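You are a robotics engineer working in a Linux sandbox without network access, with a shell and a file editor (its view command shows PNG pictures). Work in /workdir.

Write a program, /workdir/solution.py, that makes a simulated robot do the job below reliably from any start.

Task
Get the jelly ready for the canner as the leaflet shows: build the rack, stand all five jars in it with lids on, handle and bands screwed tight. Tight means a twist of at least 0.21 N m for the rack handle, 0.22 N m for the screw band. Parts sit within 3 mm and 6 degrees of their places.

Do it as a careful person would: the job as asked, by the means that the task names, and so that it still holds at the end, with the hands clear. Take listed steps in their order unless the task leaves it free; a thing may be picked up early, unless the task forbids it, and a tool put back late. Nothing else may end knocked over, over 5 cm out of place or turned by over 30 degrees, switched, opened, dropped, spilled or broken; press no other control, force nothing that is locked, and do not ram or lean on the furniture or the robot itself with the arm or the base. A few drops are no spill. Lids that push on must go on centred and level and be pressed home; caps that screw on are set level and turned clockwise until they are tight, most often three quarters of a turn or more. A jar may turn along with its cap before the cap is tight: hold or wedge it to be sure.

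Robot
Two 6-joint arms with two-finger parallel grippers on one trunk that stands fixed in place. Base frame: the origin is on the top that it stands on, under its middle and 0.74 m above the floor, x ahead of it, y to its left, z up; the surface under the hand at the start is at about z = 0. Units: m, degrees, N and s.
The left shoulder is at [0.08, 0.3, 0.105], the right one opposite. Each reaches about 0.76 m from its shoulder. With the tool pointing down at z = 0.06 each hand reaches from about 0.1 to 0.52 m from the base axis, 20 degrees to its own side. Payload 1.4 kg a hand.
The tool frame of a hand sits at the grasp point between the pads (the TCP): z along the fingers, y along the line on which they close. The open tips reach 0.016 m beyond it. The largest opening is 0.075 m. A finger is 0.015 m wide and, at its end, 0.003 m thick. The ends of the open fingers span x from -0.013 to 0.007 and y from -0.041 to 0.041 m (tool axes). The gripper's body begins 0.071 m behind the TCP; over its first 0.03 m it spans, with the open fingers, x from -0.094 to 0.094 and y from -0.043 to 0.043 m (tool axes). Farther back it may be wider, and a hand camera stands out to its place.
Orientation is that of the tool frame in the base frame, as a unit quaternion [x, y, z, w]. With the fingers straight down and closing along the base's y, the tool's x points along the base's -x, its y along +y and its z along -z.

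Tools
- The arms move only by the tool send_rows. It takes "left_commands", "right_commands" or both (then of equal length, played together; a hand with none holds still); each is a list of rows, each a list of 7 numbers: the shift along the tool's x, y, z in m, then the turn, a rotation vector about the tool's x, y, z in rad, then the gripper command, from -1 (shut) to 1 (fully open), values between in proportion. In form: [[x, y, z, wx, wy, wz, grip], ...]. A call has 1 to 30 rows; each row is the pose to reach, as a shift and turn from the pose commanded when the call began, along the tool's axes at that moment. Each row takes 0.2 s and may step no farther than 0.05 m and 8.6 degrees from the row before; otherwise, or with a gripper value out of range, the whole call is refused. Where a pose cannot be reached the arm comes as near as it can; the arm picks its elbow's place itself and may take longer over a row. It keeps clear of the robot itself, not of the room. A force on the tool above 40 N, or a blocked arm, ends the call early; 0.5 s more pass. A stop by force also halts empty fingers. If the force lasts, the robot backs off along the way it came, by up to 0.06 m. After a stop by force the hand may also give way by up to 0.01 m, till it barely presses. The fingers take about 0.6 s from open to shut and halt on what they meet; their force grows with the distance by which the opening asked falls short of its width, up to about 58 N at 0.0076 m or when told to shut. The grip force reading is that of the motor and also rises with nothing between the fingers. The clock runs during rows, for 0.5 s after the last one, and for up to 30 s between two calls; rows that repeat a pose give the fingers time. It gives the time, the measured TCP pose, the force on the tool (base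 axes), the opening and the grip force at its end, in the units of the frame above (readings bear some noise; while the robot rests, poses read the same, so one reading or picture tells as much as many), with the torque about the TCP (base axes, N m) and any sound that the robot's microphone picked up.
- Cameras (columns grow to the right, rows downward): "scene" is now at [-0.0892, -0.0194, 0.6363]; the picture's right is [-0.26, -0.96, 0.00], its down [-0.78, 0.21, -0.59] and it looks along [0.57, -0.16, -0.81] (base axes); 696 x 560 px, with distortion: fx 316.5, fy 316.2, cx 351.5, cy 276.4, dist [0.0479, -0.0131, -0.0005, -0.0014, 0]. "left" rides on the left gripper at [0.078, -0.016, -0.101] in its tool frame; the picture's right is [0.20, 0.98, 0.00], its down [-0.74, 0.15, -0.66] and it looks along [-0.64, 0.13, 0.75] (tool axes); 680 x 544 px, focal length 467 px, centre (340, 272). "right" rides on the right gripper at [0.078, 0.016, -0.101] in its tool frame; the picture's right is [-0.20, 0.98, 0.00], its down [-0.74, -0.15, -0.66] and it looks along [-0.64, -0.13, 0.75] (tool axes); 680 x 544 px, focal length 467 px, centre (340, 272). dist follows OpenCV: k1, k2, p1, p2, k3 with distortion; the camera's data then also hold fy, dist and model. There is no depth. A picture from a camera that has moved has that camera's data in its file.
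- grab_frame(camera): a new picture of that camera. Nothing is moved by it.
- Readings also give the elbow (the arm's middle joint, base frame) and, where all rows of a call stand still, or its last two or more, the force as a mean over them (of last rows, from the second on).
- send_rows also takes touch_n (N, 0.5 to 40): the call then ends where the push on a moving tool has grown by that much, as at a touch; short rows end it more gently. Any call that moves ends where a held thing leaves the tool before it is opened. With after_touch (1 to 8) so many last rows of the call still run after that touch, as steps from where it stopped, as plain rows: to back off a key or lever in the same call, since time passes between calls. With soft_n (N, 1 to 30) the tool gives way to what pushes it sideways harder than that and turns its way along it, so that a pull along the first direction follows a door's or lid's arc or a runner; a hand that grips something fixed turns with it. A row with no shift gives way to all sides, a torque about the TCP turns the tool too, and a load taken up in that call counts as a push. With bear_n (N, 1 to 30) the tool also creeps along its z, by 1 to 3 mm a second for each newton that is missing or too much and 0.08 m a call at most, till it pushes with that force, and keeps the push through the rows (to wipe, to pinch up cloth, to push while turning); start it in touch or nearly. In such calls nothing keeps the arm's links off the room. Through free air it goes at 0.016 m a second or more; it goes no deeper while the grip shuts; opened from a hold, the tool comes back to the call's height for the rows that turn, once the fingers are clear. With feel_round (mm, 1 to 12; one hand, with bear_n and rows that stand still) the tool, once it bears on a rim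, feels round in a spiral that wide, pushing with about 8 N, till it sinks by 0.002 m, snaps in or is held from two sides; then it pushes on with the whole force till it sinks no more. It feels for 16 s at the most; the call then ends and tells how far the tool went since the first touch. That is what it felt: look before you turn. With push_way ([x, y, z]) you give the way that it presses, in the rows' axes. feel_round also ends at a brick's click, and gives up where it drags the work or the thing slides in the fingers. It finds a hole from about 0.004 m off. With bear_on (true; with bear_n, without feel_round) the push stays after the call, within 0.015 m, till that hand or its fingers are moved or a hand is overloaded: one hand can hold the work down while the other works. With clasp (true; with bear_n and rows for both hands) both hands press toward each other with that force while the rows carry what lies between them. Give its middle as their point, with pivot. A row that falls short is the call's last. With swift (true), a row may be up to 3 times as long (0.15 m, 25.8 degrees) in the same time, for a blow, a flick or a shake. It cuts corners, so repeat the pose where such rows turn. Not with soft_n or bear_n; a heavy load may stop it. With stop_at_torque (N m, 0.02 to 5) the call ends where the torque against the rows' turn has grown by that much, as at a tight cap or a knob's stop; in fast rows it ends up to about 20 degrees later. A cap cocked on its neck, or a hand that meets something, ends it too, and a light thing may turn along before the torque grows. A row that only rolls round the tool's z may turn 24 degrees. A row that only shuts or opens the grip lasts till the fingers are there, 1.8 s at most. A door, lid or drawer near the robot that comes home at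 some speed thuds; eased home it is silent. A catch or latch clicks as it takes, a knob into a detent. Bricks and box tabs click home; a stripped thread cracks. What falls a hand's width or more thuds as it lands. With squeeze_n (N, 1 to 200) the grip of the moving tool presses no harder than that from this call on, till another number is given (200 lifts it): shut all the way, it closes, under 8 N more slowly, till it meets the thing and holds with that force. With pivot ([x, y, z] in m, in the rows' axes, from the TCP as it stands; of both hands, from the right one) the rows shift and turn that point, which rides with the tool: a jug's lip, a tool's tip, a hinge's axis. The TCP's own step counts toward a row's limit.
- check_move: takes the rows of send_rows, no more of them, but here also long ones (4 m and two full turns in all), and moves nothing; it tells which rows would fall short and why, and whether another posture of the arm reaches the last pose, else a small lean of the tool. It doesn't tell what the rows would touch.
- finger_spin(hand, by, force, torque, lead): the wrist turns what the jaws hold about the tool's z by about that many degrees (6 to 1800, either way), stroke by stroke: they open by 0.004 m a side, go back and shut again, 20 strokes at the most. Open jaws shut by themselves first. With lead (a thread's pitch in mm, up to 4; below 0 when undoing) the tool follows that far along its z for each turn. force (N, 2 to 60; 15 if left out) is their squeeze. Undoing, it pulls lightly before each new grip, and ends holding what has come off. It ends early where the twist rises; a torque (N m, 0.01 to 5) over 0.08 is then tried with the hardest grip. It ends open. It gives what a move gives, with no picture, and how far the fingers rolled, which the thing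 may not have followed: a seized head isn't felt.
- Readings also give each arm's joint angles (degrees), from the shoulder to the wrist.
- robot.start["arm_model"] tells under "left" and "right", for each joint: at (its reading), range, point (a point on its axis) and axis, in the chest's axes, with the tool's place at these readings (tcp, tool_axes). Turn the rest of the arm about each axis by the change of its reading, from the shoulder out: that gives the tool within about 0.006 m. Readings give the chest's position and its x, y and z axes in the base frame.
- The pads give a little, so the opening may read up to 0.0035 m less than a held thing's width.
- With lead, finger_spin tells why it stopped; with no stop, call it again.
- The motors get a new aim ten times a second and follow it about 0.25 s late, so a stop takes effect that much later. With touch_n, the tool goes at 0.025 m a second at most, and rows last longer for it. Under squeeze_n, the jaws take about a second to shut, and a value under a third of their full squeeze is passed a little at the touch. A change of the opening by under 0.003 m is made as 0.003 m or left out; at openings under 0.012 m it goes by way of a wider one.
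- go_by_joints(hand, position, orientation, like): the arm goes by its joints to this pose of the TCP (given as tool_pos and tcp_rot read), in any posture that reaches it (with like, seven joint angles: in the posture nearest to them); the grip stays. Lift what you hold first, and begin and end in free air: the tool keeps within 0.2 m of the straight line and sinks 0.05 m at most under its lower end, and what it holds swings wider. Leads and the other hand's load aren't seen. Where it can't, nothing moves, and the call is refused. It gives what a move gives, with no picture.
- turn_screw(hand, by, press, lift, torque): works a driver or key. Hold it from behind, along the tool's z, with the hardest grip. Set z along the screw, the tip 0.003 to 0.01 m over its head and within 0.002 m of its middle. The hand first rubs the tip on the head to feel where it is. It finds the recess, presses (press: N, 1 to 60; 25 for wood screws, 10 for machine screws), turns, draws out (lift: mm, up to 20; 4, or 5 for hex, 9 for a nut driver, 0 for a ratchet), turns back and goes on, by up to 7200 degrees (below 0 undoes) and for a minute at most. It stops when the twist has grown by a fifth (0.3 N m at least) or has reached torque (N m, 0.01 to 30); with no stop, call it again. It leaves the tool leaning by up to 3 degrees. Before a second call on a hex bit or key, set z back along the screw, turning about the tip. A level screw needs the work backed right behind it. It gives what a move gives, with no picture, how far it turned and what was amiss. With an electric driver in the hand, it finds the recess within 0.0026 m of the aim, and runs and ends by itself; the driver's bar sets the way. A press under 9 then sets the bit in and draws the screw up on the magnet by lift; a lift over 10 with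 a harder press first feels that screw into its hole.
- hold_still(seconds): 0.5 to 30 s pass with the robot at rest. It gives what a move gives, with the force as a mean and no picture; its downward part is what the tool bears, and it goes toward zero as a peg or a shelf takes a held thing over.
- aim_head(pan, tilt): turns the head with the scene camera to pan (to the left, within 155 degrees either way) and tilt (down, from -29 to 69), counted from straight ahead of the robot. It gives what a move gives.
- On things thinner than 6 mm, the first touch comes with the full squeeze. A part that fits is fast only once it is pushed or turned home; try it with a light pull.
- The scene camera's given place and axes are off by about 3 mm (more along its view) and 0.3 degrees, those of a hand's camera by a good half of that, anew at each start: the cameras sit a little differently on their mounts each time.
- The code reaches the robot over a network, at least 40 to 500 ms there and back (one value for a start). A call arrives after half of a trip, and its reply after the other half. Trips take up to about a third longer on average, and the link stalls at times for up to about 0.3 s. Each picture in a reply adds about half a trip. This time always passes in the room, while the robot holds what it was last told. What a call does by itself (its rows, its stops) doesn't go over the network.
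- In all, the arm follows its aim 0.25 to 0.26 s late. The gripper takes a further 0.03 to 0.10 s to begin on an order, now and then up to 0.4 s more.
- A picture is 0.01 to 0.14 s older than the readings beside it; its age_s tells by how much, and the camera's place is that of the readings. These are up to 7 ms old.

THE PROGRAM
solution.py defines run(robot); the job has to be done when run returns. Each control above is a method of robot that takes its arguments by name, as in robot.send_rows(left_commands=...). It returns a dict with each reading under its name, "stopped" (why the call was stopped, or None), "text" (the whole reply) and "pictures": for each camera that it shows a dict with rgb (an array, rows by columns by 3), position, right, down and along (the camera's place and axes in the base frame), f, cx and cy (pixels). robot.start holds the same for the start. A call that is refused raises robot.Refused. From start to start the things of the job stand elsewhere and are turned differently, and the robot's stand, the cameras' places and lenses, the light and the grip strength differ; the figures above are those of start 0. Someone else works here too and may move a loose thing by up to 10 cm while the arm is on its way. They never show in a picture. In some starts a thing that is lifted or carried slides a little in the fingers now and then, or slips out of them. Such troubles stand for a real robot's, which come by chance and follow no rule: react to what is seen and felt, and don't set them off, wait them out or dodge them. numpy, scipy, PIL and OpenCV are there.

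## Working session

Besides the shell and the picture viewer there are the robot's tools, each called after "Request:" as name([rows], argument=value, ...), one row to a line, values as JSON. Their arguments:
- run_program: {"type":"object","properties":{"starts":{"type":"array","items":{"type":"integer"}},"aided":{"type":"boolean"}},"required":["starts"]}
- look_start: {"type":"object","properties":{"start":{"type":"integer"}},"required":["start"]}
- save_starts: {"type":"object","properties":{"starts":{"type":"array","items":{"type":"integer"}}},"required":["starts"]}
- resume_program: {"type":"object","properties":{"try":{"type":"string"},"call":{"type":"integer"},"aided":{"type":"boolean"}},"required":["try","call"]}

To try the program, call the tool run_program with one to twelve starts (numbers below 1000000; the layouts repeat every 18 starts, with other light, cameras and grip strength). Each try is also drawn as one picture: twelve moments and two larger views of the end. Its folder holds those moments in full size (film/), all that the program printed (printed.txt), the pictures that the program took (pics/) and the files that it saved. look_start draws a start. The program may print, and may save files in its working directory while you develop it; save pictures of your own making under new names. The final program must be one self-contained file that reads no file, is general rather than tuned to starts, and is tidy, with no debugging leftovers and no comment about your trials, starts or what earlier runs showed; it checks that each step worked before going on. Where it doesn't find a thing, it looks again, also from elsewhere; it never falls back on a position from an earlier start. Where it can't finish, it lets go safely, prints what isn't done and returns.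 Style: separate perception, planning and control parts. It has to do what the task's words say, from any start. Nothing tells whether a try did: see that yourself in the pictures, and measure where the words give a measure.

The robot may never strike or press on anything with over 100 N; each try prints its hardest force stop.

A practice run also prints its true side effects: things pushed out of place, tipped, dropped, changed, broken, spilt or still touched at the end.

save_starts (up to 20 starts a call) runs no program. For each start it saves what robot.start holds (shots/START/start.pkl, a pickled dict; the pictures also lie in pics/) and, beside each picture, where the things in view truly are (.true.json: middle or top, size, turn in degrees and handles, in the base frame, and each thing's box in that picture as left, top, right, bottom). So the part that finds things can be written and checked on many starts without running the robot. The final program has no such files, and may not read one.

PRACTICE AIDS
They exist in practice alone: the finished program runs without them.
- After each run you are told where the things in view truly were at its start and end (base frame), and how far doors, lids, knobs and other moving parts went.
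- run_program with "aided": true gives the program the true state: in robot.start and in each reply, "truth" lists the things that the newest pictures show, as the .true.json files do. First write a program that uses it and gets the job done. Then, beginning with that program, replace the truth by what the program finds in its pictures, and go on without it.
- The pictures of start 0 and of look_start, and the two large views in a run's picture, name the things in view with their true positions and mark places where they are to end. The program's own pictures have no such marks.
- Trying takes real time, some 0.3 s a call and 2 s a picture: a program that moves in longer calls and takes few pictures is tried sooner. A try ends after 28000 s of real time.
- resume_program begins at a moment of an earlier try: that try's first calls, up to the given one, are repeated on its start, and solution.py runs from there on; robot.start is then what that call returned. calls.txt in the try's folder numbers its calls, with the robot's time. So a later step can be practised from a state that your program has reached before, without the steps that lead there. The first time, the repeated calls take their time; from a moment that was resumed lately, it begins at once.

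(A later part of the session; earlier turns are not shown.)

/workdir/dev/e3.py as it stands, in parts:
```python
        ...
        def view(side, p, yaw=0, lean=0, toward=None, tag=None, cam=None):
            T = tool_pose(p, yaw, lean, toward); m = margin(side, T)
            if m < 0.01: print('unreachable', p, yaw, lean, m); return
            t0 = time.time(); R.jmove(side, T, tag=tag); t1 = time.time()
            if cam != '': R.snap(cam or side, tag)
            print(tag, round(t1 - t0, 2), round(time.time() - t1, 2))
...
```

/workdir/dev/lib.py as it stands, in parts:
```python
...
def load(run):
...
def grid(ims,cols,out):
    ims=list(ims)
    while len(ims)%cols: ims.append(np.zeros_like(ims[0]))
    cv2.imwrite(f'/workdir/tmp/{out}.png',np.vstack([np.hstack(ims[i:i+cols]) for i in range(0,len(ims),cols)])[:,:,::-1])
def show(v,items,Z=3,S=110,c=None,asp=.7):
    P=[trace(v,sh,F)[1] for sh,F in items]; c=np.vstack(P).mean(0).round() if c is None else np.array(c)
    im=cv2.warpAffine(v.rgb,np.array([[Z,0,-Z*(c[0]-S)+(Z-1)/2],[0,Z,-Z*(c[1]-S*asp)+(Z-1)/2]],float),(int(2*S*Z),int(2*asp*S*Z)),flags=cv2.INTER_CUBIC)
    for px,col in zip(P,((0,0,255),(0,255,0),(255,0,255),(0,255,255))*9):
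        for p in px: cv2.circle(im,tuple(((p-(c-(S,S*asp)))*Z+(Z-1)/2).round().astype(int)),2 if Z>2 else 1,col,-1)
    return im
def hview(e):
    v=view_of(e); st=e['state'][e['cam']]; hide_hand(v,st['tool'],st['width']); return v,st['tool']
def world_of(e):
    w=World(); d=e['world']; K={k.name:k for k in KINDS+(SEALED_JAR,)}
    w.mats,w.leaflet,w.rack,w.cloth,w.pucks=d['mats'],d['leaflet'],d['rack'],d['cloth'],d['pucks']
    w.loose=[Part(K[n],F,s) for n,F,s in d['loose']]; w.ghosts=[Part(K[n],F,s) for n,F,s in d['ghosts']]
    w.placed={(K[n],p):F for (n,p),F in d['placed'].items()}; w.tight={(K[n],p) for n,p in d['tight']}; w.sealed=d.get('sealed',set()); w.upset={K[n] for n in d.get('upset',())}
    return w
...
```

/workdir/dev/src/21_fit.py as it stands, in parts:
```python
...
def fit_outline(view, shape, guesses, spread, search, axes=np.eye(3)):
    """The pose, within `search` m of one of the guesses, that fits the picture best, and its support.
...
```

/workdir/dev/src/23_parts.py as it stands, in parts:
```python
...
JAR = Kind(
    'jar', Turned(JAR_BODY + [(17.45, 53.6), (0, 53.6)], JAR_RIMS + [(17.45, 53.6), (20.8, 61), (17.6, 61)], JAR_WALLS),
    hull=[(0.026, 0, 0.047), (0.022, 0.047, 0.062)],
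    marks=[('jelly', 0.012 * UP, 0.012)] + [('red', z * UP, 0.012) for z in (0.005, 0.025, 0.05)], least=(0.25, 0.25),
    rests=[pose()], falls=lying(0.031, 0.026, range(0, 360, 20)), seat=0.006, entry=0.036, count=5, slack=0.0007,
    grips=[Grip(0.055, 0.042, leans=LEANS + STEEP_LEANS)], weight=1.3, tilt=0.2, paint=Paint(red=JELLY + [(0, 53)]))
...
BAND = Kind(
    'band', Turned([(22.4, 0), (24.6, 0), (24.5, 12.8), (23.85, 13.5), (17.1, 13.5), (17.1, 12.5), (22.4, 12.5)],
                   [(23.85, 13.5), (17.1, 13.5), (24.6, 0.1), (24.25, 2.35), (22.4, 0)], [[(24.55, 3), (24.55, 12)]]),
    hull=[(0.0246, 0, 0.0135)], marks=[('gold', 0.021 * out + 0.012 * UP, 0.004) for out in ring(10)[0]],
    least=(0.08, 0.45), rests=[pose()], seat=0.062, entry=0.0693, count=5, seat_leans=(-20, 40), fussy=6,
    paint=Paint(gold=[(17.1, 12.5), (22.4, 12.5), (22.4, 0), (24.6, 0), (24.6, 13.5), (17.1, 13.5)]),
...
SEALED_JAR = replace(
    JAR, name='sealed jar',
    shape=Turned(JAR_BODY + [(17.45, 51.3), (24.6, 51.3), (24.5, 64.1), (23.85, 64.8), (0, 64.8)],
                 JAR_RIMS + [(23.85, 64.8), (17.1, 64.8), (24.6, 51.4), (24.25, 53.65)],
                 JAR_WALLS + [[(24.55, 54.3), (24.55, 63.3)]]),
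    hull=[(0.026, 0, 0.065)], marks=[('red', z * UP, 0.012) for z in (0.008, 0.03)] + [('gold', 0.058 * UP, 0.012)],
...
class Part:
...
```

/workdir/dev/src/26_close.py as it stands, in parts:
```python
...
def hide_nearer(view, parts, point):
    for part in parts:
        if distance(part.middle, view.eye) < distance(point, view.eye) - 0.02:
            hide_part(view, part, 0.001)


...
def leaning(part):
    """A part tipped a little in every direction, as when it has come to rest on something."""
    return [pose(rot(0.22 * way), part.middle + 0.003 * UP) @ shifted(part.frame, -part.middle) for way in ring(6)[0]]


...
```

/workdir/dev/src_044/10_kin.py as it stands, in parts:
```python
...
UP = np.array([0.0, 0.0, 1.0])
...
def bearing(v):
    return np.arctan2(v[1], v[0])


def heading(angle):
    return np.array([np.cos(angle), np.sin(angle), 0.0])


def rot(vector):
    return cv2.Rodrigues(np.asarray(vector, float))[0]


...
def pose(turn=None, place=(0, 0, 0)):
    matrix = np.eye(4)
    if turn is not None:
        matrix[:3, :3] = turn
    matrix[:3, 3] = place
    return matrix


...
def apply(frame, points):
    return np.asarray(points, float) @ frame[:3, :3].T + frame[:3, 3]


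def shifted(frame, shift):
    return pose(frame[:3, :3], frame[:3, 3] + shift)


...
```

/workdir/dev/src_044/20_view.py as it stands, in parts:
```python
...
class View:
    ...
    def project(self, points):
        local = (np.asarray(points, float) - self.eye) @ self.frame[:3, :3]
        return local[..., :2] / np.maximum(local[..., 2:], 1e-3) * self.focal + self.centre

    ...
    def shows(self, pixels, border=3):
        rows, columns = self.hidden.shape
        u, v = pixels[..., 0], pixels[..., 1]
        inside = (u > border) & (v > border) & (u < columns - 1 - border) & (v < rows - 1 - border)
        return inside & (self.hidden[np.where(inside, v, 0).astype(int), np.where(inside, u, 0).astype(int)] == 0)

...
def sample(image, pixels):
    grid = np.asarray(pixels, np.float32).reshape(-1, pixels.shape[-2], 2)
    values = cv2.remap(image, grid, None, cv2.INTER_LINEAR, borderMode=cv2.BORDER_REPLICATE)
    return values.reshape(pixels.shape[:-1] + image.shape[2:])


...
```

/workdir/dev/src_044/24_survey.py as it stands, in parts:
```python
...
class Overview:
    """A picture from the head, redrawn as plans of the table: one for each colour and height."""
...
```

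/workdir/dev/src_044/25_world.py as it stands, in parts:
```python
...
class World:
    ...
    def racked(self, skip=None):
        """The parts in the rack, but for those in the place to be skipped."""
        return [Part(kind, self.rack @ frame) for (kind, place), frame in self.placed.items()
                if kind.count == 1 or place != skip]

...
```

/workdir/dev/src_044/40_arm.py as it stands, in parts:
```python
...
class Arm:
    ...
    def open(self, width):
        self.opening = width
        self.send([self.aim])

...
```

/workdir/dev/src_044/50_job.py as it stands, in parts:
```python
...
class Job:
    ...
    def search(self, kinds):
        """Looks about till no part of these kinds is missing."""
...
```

View /workdir/tmp/o.png

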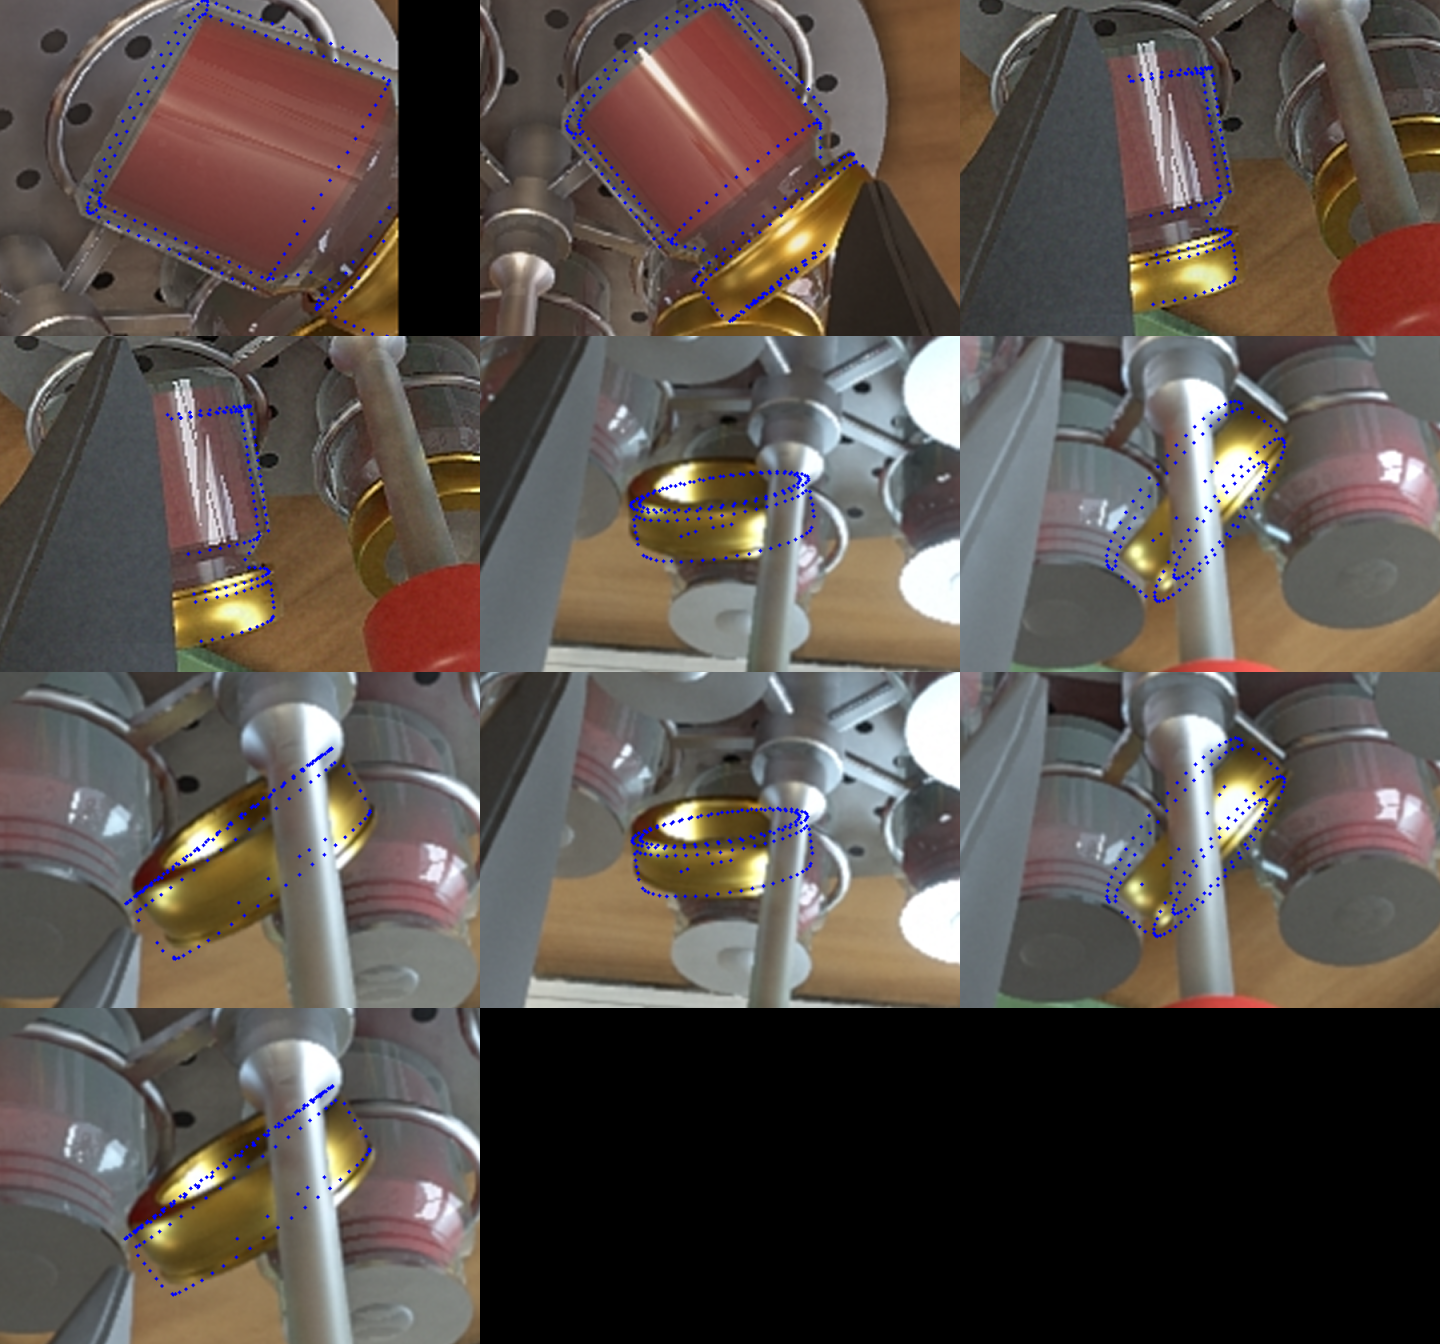

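```bash
cd /workdir; ls dev dev/*.py; for f in dev/resume*.py dev/res*.py; do [ -f $f ] && { echo "== $f"; cat $f; }; done; cat dev/mock.py | head -80
```

```text
dev/a2.py
dev/a3.py
dev/a4.py
dev/ana.py
dev/cal1.py
dev/cal2.py
dev/cal3.py
dev/cal4.py
dev/cal5.py
dev/cal6.py
dev/cal7.py
dev/cal8.py
dev/common.py
dev/crop.py
dev/dry.py
dev/e1.py
dev/e2.py
dev/e3.py
dev/e4.py
dev/e5.py
dev/e6.py
dev/exp_base.py
dev/fing.py
dev/fitkin.py
dev/geo.py
dev/kin.py
dev/lib.py
dev/lint.py
dev/mock.py
dev/mont.py
dev/nr.py
dev/scenes.py
dev/spy.py
dev/st.py
dev/sv1.py
dev/sv2.py
dev/t1.py
dev/t10.py
dev/t10_.py
dev/t11.py
dev/t11_.py
dev/t12.py
dev/t12_.py
dev/t13.py
dev/t13_.py
dev/t14.py
dev/t14_.py
dev/t15.py
dev/t15_.py
dev/t16.py
dev/t16_.py
dev/t2.py
dev/t2_.py
dev/t3.py
dev/t3_.py
dev/t4.py
dev/t4_.py
dev/t5.py
dev/t5_.py
dev/t6.py
dev/t6_.py
dev/t7.py
dev/t7_.py
dev/t8.py
dev/t8_.py
dev/t9.py
dev/t9_.py
dev/tb.py
dev/tc.py
dev/watch.py
dev/x1.py
dev/x2.py

dev:
a2.py
a3.py
a4.py
ana.py
build.sh
cal1.py
cal2.py
cal3.py
cal4.py
cal5.py
cal6.py
cal7.py
cal8.py
common.py
crop.py
dry.py
e1.py
e2.py
e3.py
e4.py
e5.py
e6.py
exp_base.py
fing.py
fitkin.py
geo.py
kin.py
lib.py
lint.py
mock.py
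mont.py
n.sh
nr.py
scenes.py
spy.py
src
src_037
src_039
src_040
src_041
src_044
st.py
sv1.py
sv2.py
t1.py
t10.py
t10_.py
t11.py
t11_.py
t12.py
t12_.py
t13.py
t13_.py
t14.py
t14_.py
t15.py
t15_.py
t16.py
t16_.py
t2.py
t2_.py
t3.py
t3_.py
t4.py
t4_.py
t5.py
t5_.py
t6.py
t6_.py
t7.py
t7_.py
t8.py
t8_.py
t9.py
t9_.py
tb.py
tc.py
watch.py
x1.py
x2.py
"""Control-flow test: an ideal robot, perception stubbed by the planner's own world."""
import sys; __name__='x'; sys.modules['x']=sys.modules['__main__']; exec(open('/workdir/dev/sv1.py').read())
import traceback
def build(st):
    w,d,v=surveyed(st); w.rack=pose(rot(UP*np.radians([t for t in LAY[st] if 'plate' in t['name']][0]['yaw']+90)),w.rack[:3,3]*(1,1,0))
    for kind in (SPACER,BAND,LID):
        for t in LAY[st]:
            if NM[kind.name] in t['name']:
                c=np.array(t['centre']); 
                if kind is SPACER:
                    w.loose=[p for p in w.loose if p.kind is not SPACER]
                    w.loose.append(Part(kind,shifted(pose() if t['tilt']<45 else lying(.013,.01,[t['yaw']+90])[0],c*(1,1,0)+w.ground(c)*UP)))
                elif all(distance(c,p.middle)>.03 for p in w.loose if p.kind is kind) and sum(p.kind is kind for p in w.loose)<5: w.loose.append(Part(kind,pose(place=c*(1,1,0)+w.ground(c,.02)*UP)))
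    for p in w.loose:
        if p.kind is LID: p.frame=pose(place=p.frame[:3,3]*(1,1,0)+.019*UP)
        elif p.upright and abs(w.inside_mat(p.frame[:3,3]))>.03 and p.kind is not SPACER: p.frame=pose(rot(UP*bearing(p.frame[:3,0])),p.frame[:3,3]*(1,1,0)+w.ground(p.frame[:3,3])*UP)
    return w
STAND_TILT*=0; FRICTION*=0; FLEX*=0; BACKLASH*=0; STIFFNESS*=1e6
class Robot:
    class Refused(Exception): pass
    def __init__(s):
        s.q={side:np.radians([0,25,-14.5,-10.3,0,0]) for side in SIDES}; s.t=0; s.start=s.reply(); s.start['head pan, tilt']=(0,50); s.grip={side:1 for side in SIDES}
    def reply(s):
        r={'stopped':None,'t':s.t}
        for side,q in s.q.items():
            T=forward(side,q); a=np.degrees(q*((-1,1,1,1,-1,-1) if side=='left' else 1))+(0,0,90,90,90,0)
            r.update({side+'_joint angles':np.insert(a,2,0),side+'_tool_pos':T[:3,3],side+'_tcp_rot':Rotation.from_matrix(T[:3,:3]).as_quat(),side+'_gripper_width':(getattr(s,'grip',{}).get(side,1)+1)/2*.075 or .04,side+'_wrist_force':(0,0,0),side+'_torque':(0,0,0)})
        return r
    def send_rows(s,left_commands=None,right_commands=None,**k):
        side,rows=('left',left_commands) if left_commands else ('right',right_commands)
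        assert 1<=len(rows)<=30; last=np.eye(4)
        for row in rows:
            F=nudge(np.array(row)); g=gap(last,F); assert np.linalg.norm(g[:3])<=.05 and np.linalg.norm(g[3:])<=np.radians(8.6); last=F
        q=solve_joints(side,forward(side,s.q[side])@last); assert q is not None
        s.q[side]=q; s.grip[side]=rows[-1][6]; s.t+=.2*len(rows)+.9; return s.reply()
    def go_by_joints(s,**k): s.t+=1; return s.reply()
    def aim_head(s,**k): s.t+=1; return s.reply()
class FakeView:
    def hide(s,*a): pass
    eye=np.zeros(3)
S=types.SimpleNamespace(out='',twist=0,rng=None,dropped=[],p=0,slipped=set(),strokes=0,cpu=0)
def note(*words,**kw):
    if words[0]=='HOP':
        v=kw['hop']; S.out+=' %s:%s%d%s(%.0f)'%(words[1][:2],v.side[0]+'s'*v.part.kind.grips.index(v.grip),v.lean,'>' if v.spot.place is not None else '^' if v.spot.frame[2,2]>.7 else '_',v.cost)
    if words[0]=='TURNING': S.out+='[%s%.0f]'%(words[1][0],kw['deg'])
    if words[0]=='LIFT': S.out+='{%s%d}'%(words[1][0],kw['lean'])
    if words[0]=='SETBACK': S.out+=' !!'+words[1]+' @'+'<'.join(f.name for f in traceback.extract_tb(sys.exc_info()[2])[::-1][:4])+'!!'
    if words[0]=='stroke': S.strokes+=1
def look(s): s.link.robot.t+=.8; return FakeView()
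Hand.look=look; Job.head_view=lambda s,*a: FakeView(); Job.find_table=lambda s:None; Job.calibrate=lambda s:None
World.follow_plate=lambda s,v:None
def update(w,v):
    w.loose+=S.dropped; S.dropped=[]
    w.loose+=[g for g in w.ghosts]; w.ghosts=[]
real_update=World.update
def holds(h,grip): return h.side not in S.slipped
Hand.holds=holds
_go=Hand.go
def go(h,*a):
    _go(h,*a)
    if h.cargo and h.side not in S.slipped and S.rng.random()<S.p:
        w=h.world; k=h.cargo.kind; rests=list(k.rests)+list(k.falls); room=Room(w.columns())
        pts=S.job.planner.free_points(room,max(k.hull[0][0],.03),14); pt=pts[S.rng.integers(len(pts))]
        R=rests[S.rng.integers(len(rests))] if k is not LID else k.falls[0]
        S.slipped.add(h.side)
        if any(distance((w.rack@w.seat(k,p))[:3,3],h.carried[:3,3])<.03 for p in w.open_places(k)): S.out+=' <dropin %s>'%k.name; return
        S.dropped.append(Part(k,shifted(R,pt))); S.out+=' <drop %s %s>'%(k.name,'up' if R[2,2]>.7 else 'flip' if R[2,2]<-.7 else 'lie')
Hand.go=go
_rec=Job.recover
def recover(j):
    try: _rec(j)
    finally: S.slipped-={s for s in SIDES if j.hands[s].cargo is None}
Job.recover=recover
locate=lambda v,w,p,s:p.frame
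locate_in_hand=lambda v,t,c,g:c.frame
locate_rack=lambda v,w,wide=False:w.rack
locate_carried=lambda v,c,f:f
def locate_racked(v,w,shape,frame,place):
    return frame
fit_outline=lambda v,shape,guesses,*a:(guesses[0],.7)
```

```bash
cd /workdir; cat > tmp/cf.py <<'EOF'
exec(open('/workdir/dev/lib.py').read())
import re,collections
def cover(view,shares,kind,F):
    num=den=0
    for colour,(pts,faces) in kind.paint.patches.items():
        p=apply(F,pts); f=faces@F[:3,:3].T; rays=view.eye-p
        s=np.maximum((f*rays).sum(-1),0)/(rays**2).sum(-1)**1.5; px=view.project(p); s=s*view.shows(px)
        num+=(s*sample(shares[colour],px[None])[0]).sum(); den+=s.sum()
    return num/max(den,1e-9)
K={'jar':JAR,'sealed jar':SEALED_JAR,'band':BAND}
for run in sorted(glob.glob('/workdir/runs/044_start*')):
    log,P=load(os.path.basename(run)); out=collections.defaultdict(list)
    for l in open(run+'/notes.txt'):
        m=re.search(r'p(\d+) locate (jar|sealed jar|band) fit=(\S+) \((\S+),(\S+),(\S+) t(\d+)\)',l)
        if m and int(m[7])<3 and len(out[m[2]])<5 and float(m[3])>.5:
            e=P[int(m[1])]; v,_=hview(e); F=pose(place=np.array([m[4],m[5],m[6]],float)/1e3)
            hide_nearer(v,world_of(e).racked(),F[:3,3])
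            out[m[2]].append(round(float(cover(v,Overview(v).shares,K[m[2]],F)),2))
    print(run[-3:],dict(out))
EOF
python3 tmp/cf.py
```

```text
112 {'jar': [0.57, 0.52, 0.67, 0.67, 0.27], 'band': [0.96, 0.9, 0.91, 0.86, 0.91], 'sealed jar': [0.6, 0.56, 0.67, 0.47]}
113 {'jar': [0.36, 0.25, 0.52, 0.55, 0.52], 'band': [0.88, 0.84, 0.89, 0.84, 0.88], 'sealed jar': [0.53, 0.56, 0.58, 0.54, 0.66]}
114 {'jar': [0.91, 0.89, 0.7, 0.67, 0.86], 'band': [0.96, 0.89, 0.94, 0.88, 0.89], 'sealed jar': [0.53, 0.53, 0.56, 0.52]}
115 {'jar': [0.29, 0.24, 0.84, 0.7, 0.72], 'band': [0.9, 0.85, 0.94, 0.85, 0.87], 'sealed jar': [0.53, 0.54, 0.66, 0.66]}
116 {'jar': [0.39, 0.42, 0.59, 0.62, 0.46], 'band': [0.87, 0.82, 0.88, 0.87, 0.97], 'sealed jar': [0.51, 0.47, 0.6, 0.59, 0.57]}
117 {'jar': [0.2, 0.22, 0.66, 0.68, 0.94], 'band': [0.9, 0.88, 0.92, 0.87, 0.77], 'sealed jar': [0.67, 0.57, 0.51, 0.47]}
118 {'jar': [0.77, 0.71, 0.6, 0.6, 0.62], 'band': [0.93, 0.87, 0.94, 0.89, 0.86], 'sealed jar': [0.59, 0.5, 0.66, 0.49, 0.46]}
119 {'jar': [0.28, 0.25, 0.61, 0.62, 0.78], 'band': [0.91, 0.85, 0.93, 0.86, 0.88], 'sealed jar': [0.62, 0.53, 0.56, 0.66, 0.48]}
120 {'jar': [0.3, 0.35, 0.3, 0.36, 0.3], 'band': [0.9, 0.84, 0.93, 0.87, 0.94], 'sealed jar': [0.53, 0.61, 0.54, 0.66, 0.55]}
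121 {'jar': [0.26, 0.19, 0.68, 0.74, 0.79], 'band': [0.95, 0.87, 0.87, 0.84, 0.96], 'sealed jar': [0.51, 0.46, 0.5, 0.57, 0.5]}
123 {'jar': [0.34, 0.36, 0.37, 0.39, 0.44], 'sealed jar': [0.6, 0.66, 0.5, 0.61, 0.53], 'band': [0.94, 0.89, 0.94, 0.91, 0.97]}
127 {'jar': [0.28, 0.33, 0.41, 0.62, 0.25], 'band': [0.82, 0.82, 0.93, 0.84, 0.93], 'sealed jar': [0.65, 0.52, 0.65, 0.6, 0.48]}
```

```bash
cd /workdir; cat > tmp/cr2.py <<'EOF'
exec(open('/workdir/dev/lib.py').read())
rng=np.random.default_rng(1); ims=[]
def P0(c,t,b): return pose(rot(np.radians(t)*np.cross(UP,heading(np.radians(b)))),c)@pose(place=-0.0325*UP)
for run,n,F0 in (('113',274,P0((.321,.229,.054),57,45)),('113',294,P0((.321,.229,.054),57,45)),('115',236,P0((.303,-.253,.054),43,-33)),('115',238,P0((.303,-.253,.054),43,-33)),('115',242,P0((.303,-.253,.054),43,-33)),('116',279,P0((.308,.152,.028),85,52))):
    log,P=load('044_start'+run); e=P[n]; w=world_of(e); v,tool=hview(e)
    hide_nearer(v,w.racked(),Part(SEALED_JAR,F0).middle); print(run,n); best=(0,)
    for k in range(6):
        m=Part(SEALED_JAR,F0).middle
        g=pose(rot(rng.normal(0,.08,3)),m+rng.normal(0,.003,3))@shifted(F0,-m)
        f,fit=fit_outline(v,SEALED_JAR.shape,[g],(0.005,0.005,0.004,0.12,0.12,0.12),0.008)
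        for _ in range(2): f2,fit2=fit_outline(v,SEALED_JAR.shape,[f]+leaning(Part(SEALED_JAR,f)),(0.005,0.005,0.004,0.12,0.12,0.12),0.008); f=f2
        print('  %.2f %.2f'%(fit,fit2),Part(SEALED_JAR,f).middle,'tilt %.0f'%np.degrees(np.arccos(f[2,2])),'to %.0f'%np.degrees(bearing(f[:3,2])))
        best=max(best,(fit2,f),key=first)
    ims.append(cv2.resize(show(v,[(SEALED_JAR.shape,best[1])],Z=3,S=150),(480,336),interpolation=cv2.INTER_AREA))
grid(ims,3,'o')
EOF
python3 tmp/cr2.py
```

```text
113 274
  0.50 0.55 [0.32  0.231 0.057] tilt 57 to 41
  0.45 0.54 [0.32  0.23  0.056] tilt 58 to 38
  0.49 0.62 [0.323 0.229 0.054] tilt 57 to 41
  0.44 0.54 [0.316 0.233 0.058] tilt 58 to 36
  0.43 0.62 [0.323 0.229 0.054] tilt 56 to 41
  0.39 0.62 [0.323 0.229 0.054] tilt 58 to 39
113 294
  0.47 0.61 [0.327 0.231 0.053] tilt 53 to 42
  0.46 0.60 [0.323 0.23  0.056] tilt 58 to 39
  0.60 0.60 [0.323 0.23  0.055] tilt 59 to 39
  0.52 0.59 [0.323 0.23  0.056] tilt 59 to 38
  0.60 0.60 [0.323 0.23  0.055] tilt 59 to 39
  0.60 0.60 [0.323 0.23  0.055] tilt 59 to 39
115 236
  0.48 0.57 [ 0.301 -0.251  0.057] tilt 45 to -38
  0.51 0.71 [ 0.304 -0.253  0.054] tilt 42 to -35
  0.54 0.70 [ 0.303 -0.253  0.055] tilt 42 to -35
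  0.62 0.63 [ 0.303 -0.253  0.053] tilt 45 to -36
  0.72 0.72 [ 0.304 -0.253  0.054] tilt 42 to -35
  0.44 0.64 [ 0.303 -0.253  0.053] tilt 45 to -36
115 238
  0.40 0.74 [ 0.303 -0.253  0.056] tilt 43 to -36
  0.73 0.73 [ 0.303 -0.253  0.056] tilt 43 to -35
  0.31 0.73 [ 0.303 -0.253  0.056] tilt 43 to -36
  0.55 0.56 [ 0.302 -0.254  0.055] tilt 43 to -32
  0.56 0.56 [ 0.302 -0.254  0.055] tilt 43 to -32
  0.45 0.73 [ 0.303 -0.253  0.056] tilt 43 to -35
115 242
  0.78 0.79 [ 0.304 -0.253  0.055] tilt 42 to -36
  0.46 0.51 [ 0.303 -0.254  0.061] tilt 42 to -40
  0.79 0.79 [ 0.304 -0.253  0.055] tilt 42 to -36
  0.43 0.79 [ 0.304 -0.253  0.055] tilt 42 to -36
  0.61 0.61 [ 0.303 -0.254  0.054] tilt 43 to -31
  0.50 0.52 [ 0.303 -0.254  0.062] tilt 42 to -39
116 279
  0.51 0.61 [0.316 0.154 0.029] tilt 83 to 54
  0.41 0.58 [0.314 0.157 0.031] tilt 84 to 53
  0.34 0.61 [0.315 0.157 0.031] tilt 82 to 55
  0.47 0.60 [0.315 0.154 0.029] tilt 84 to 53
  0.53 0.60 [0.316 0.153 0.028] tilt 83 to 53
  0.52 0.60 [0.316 0.154 0.029] tilt 83 to 54
```

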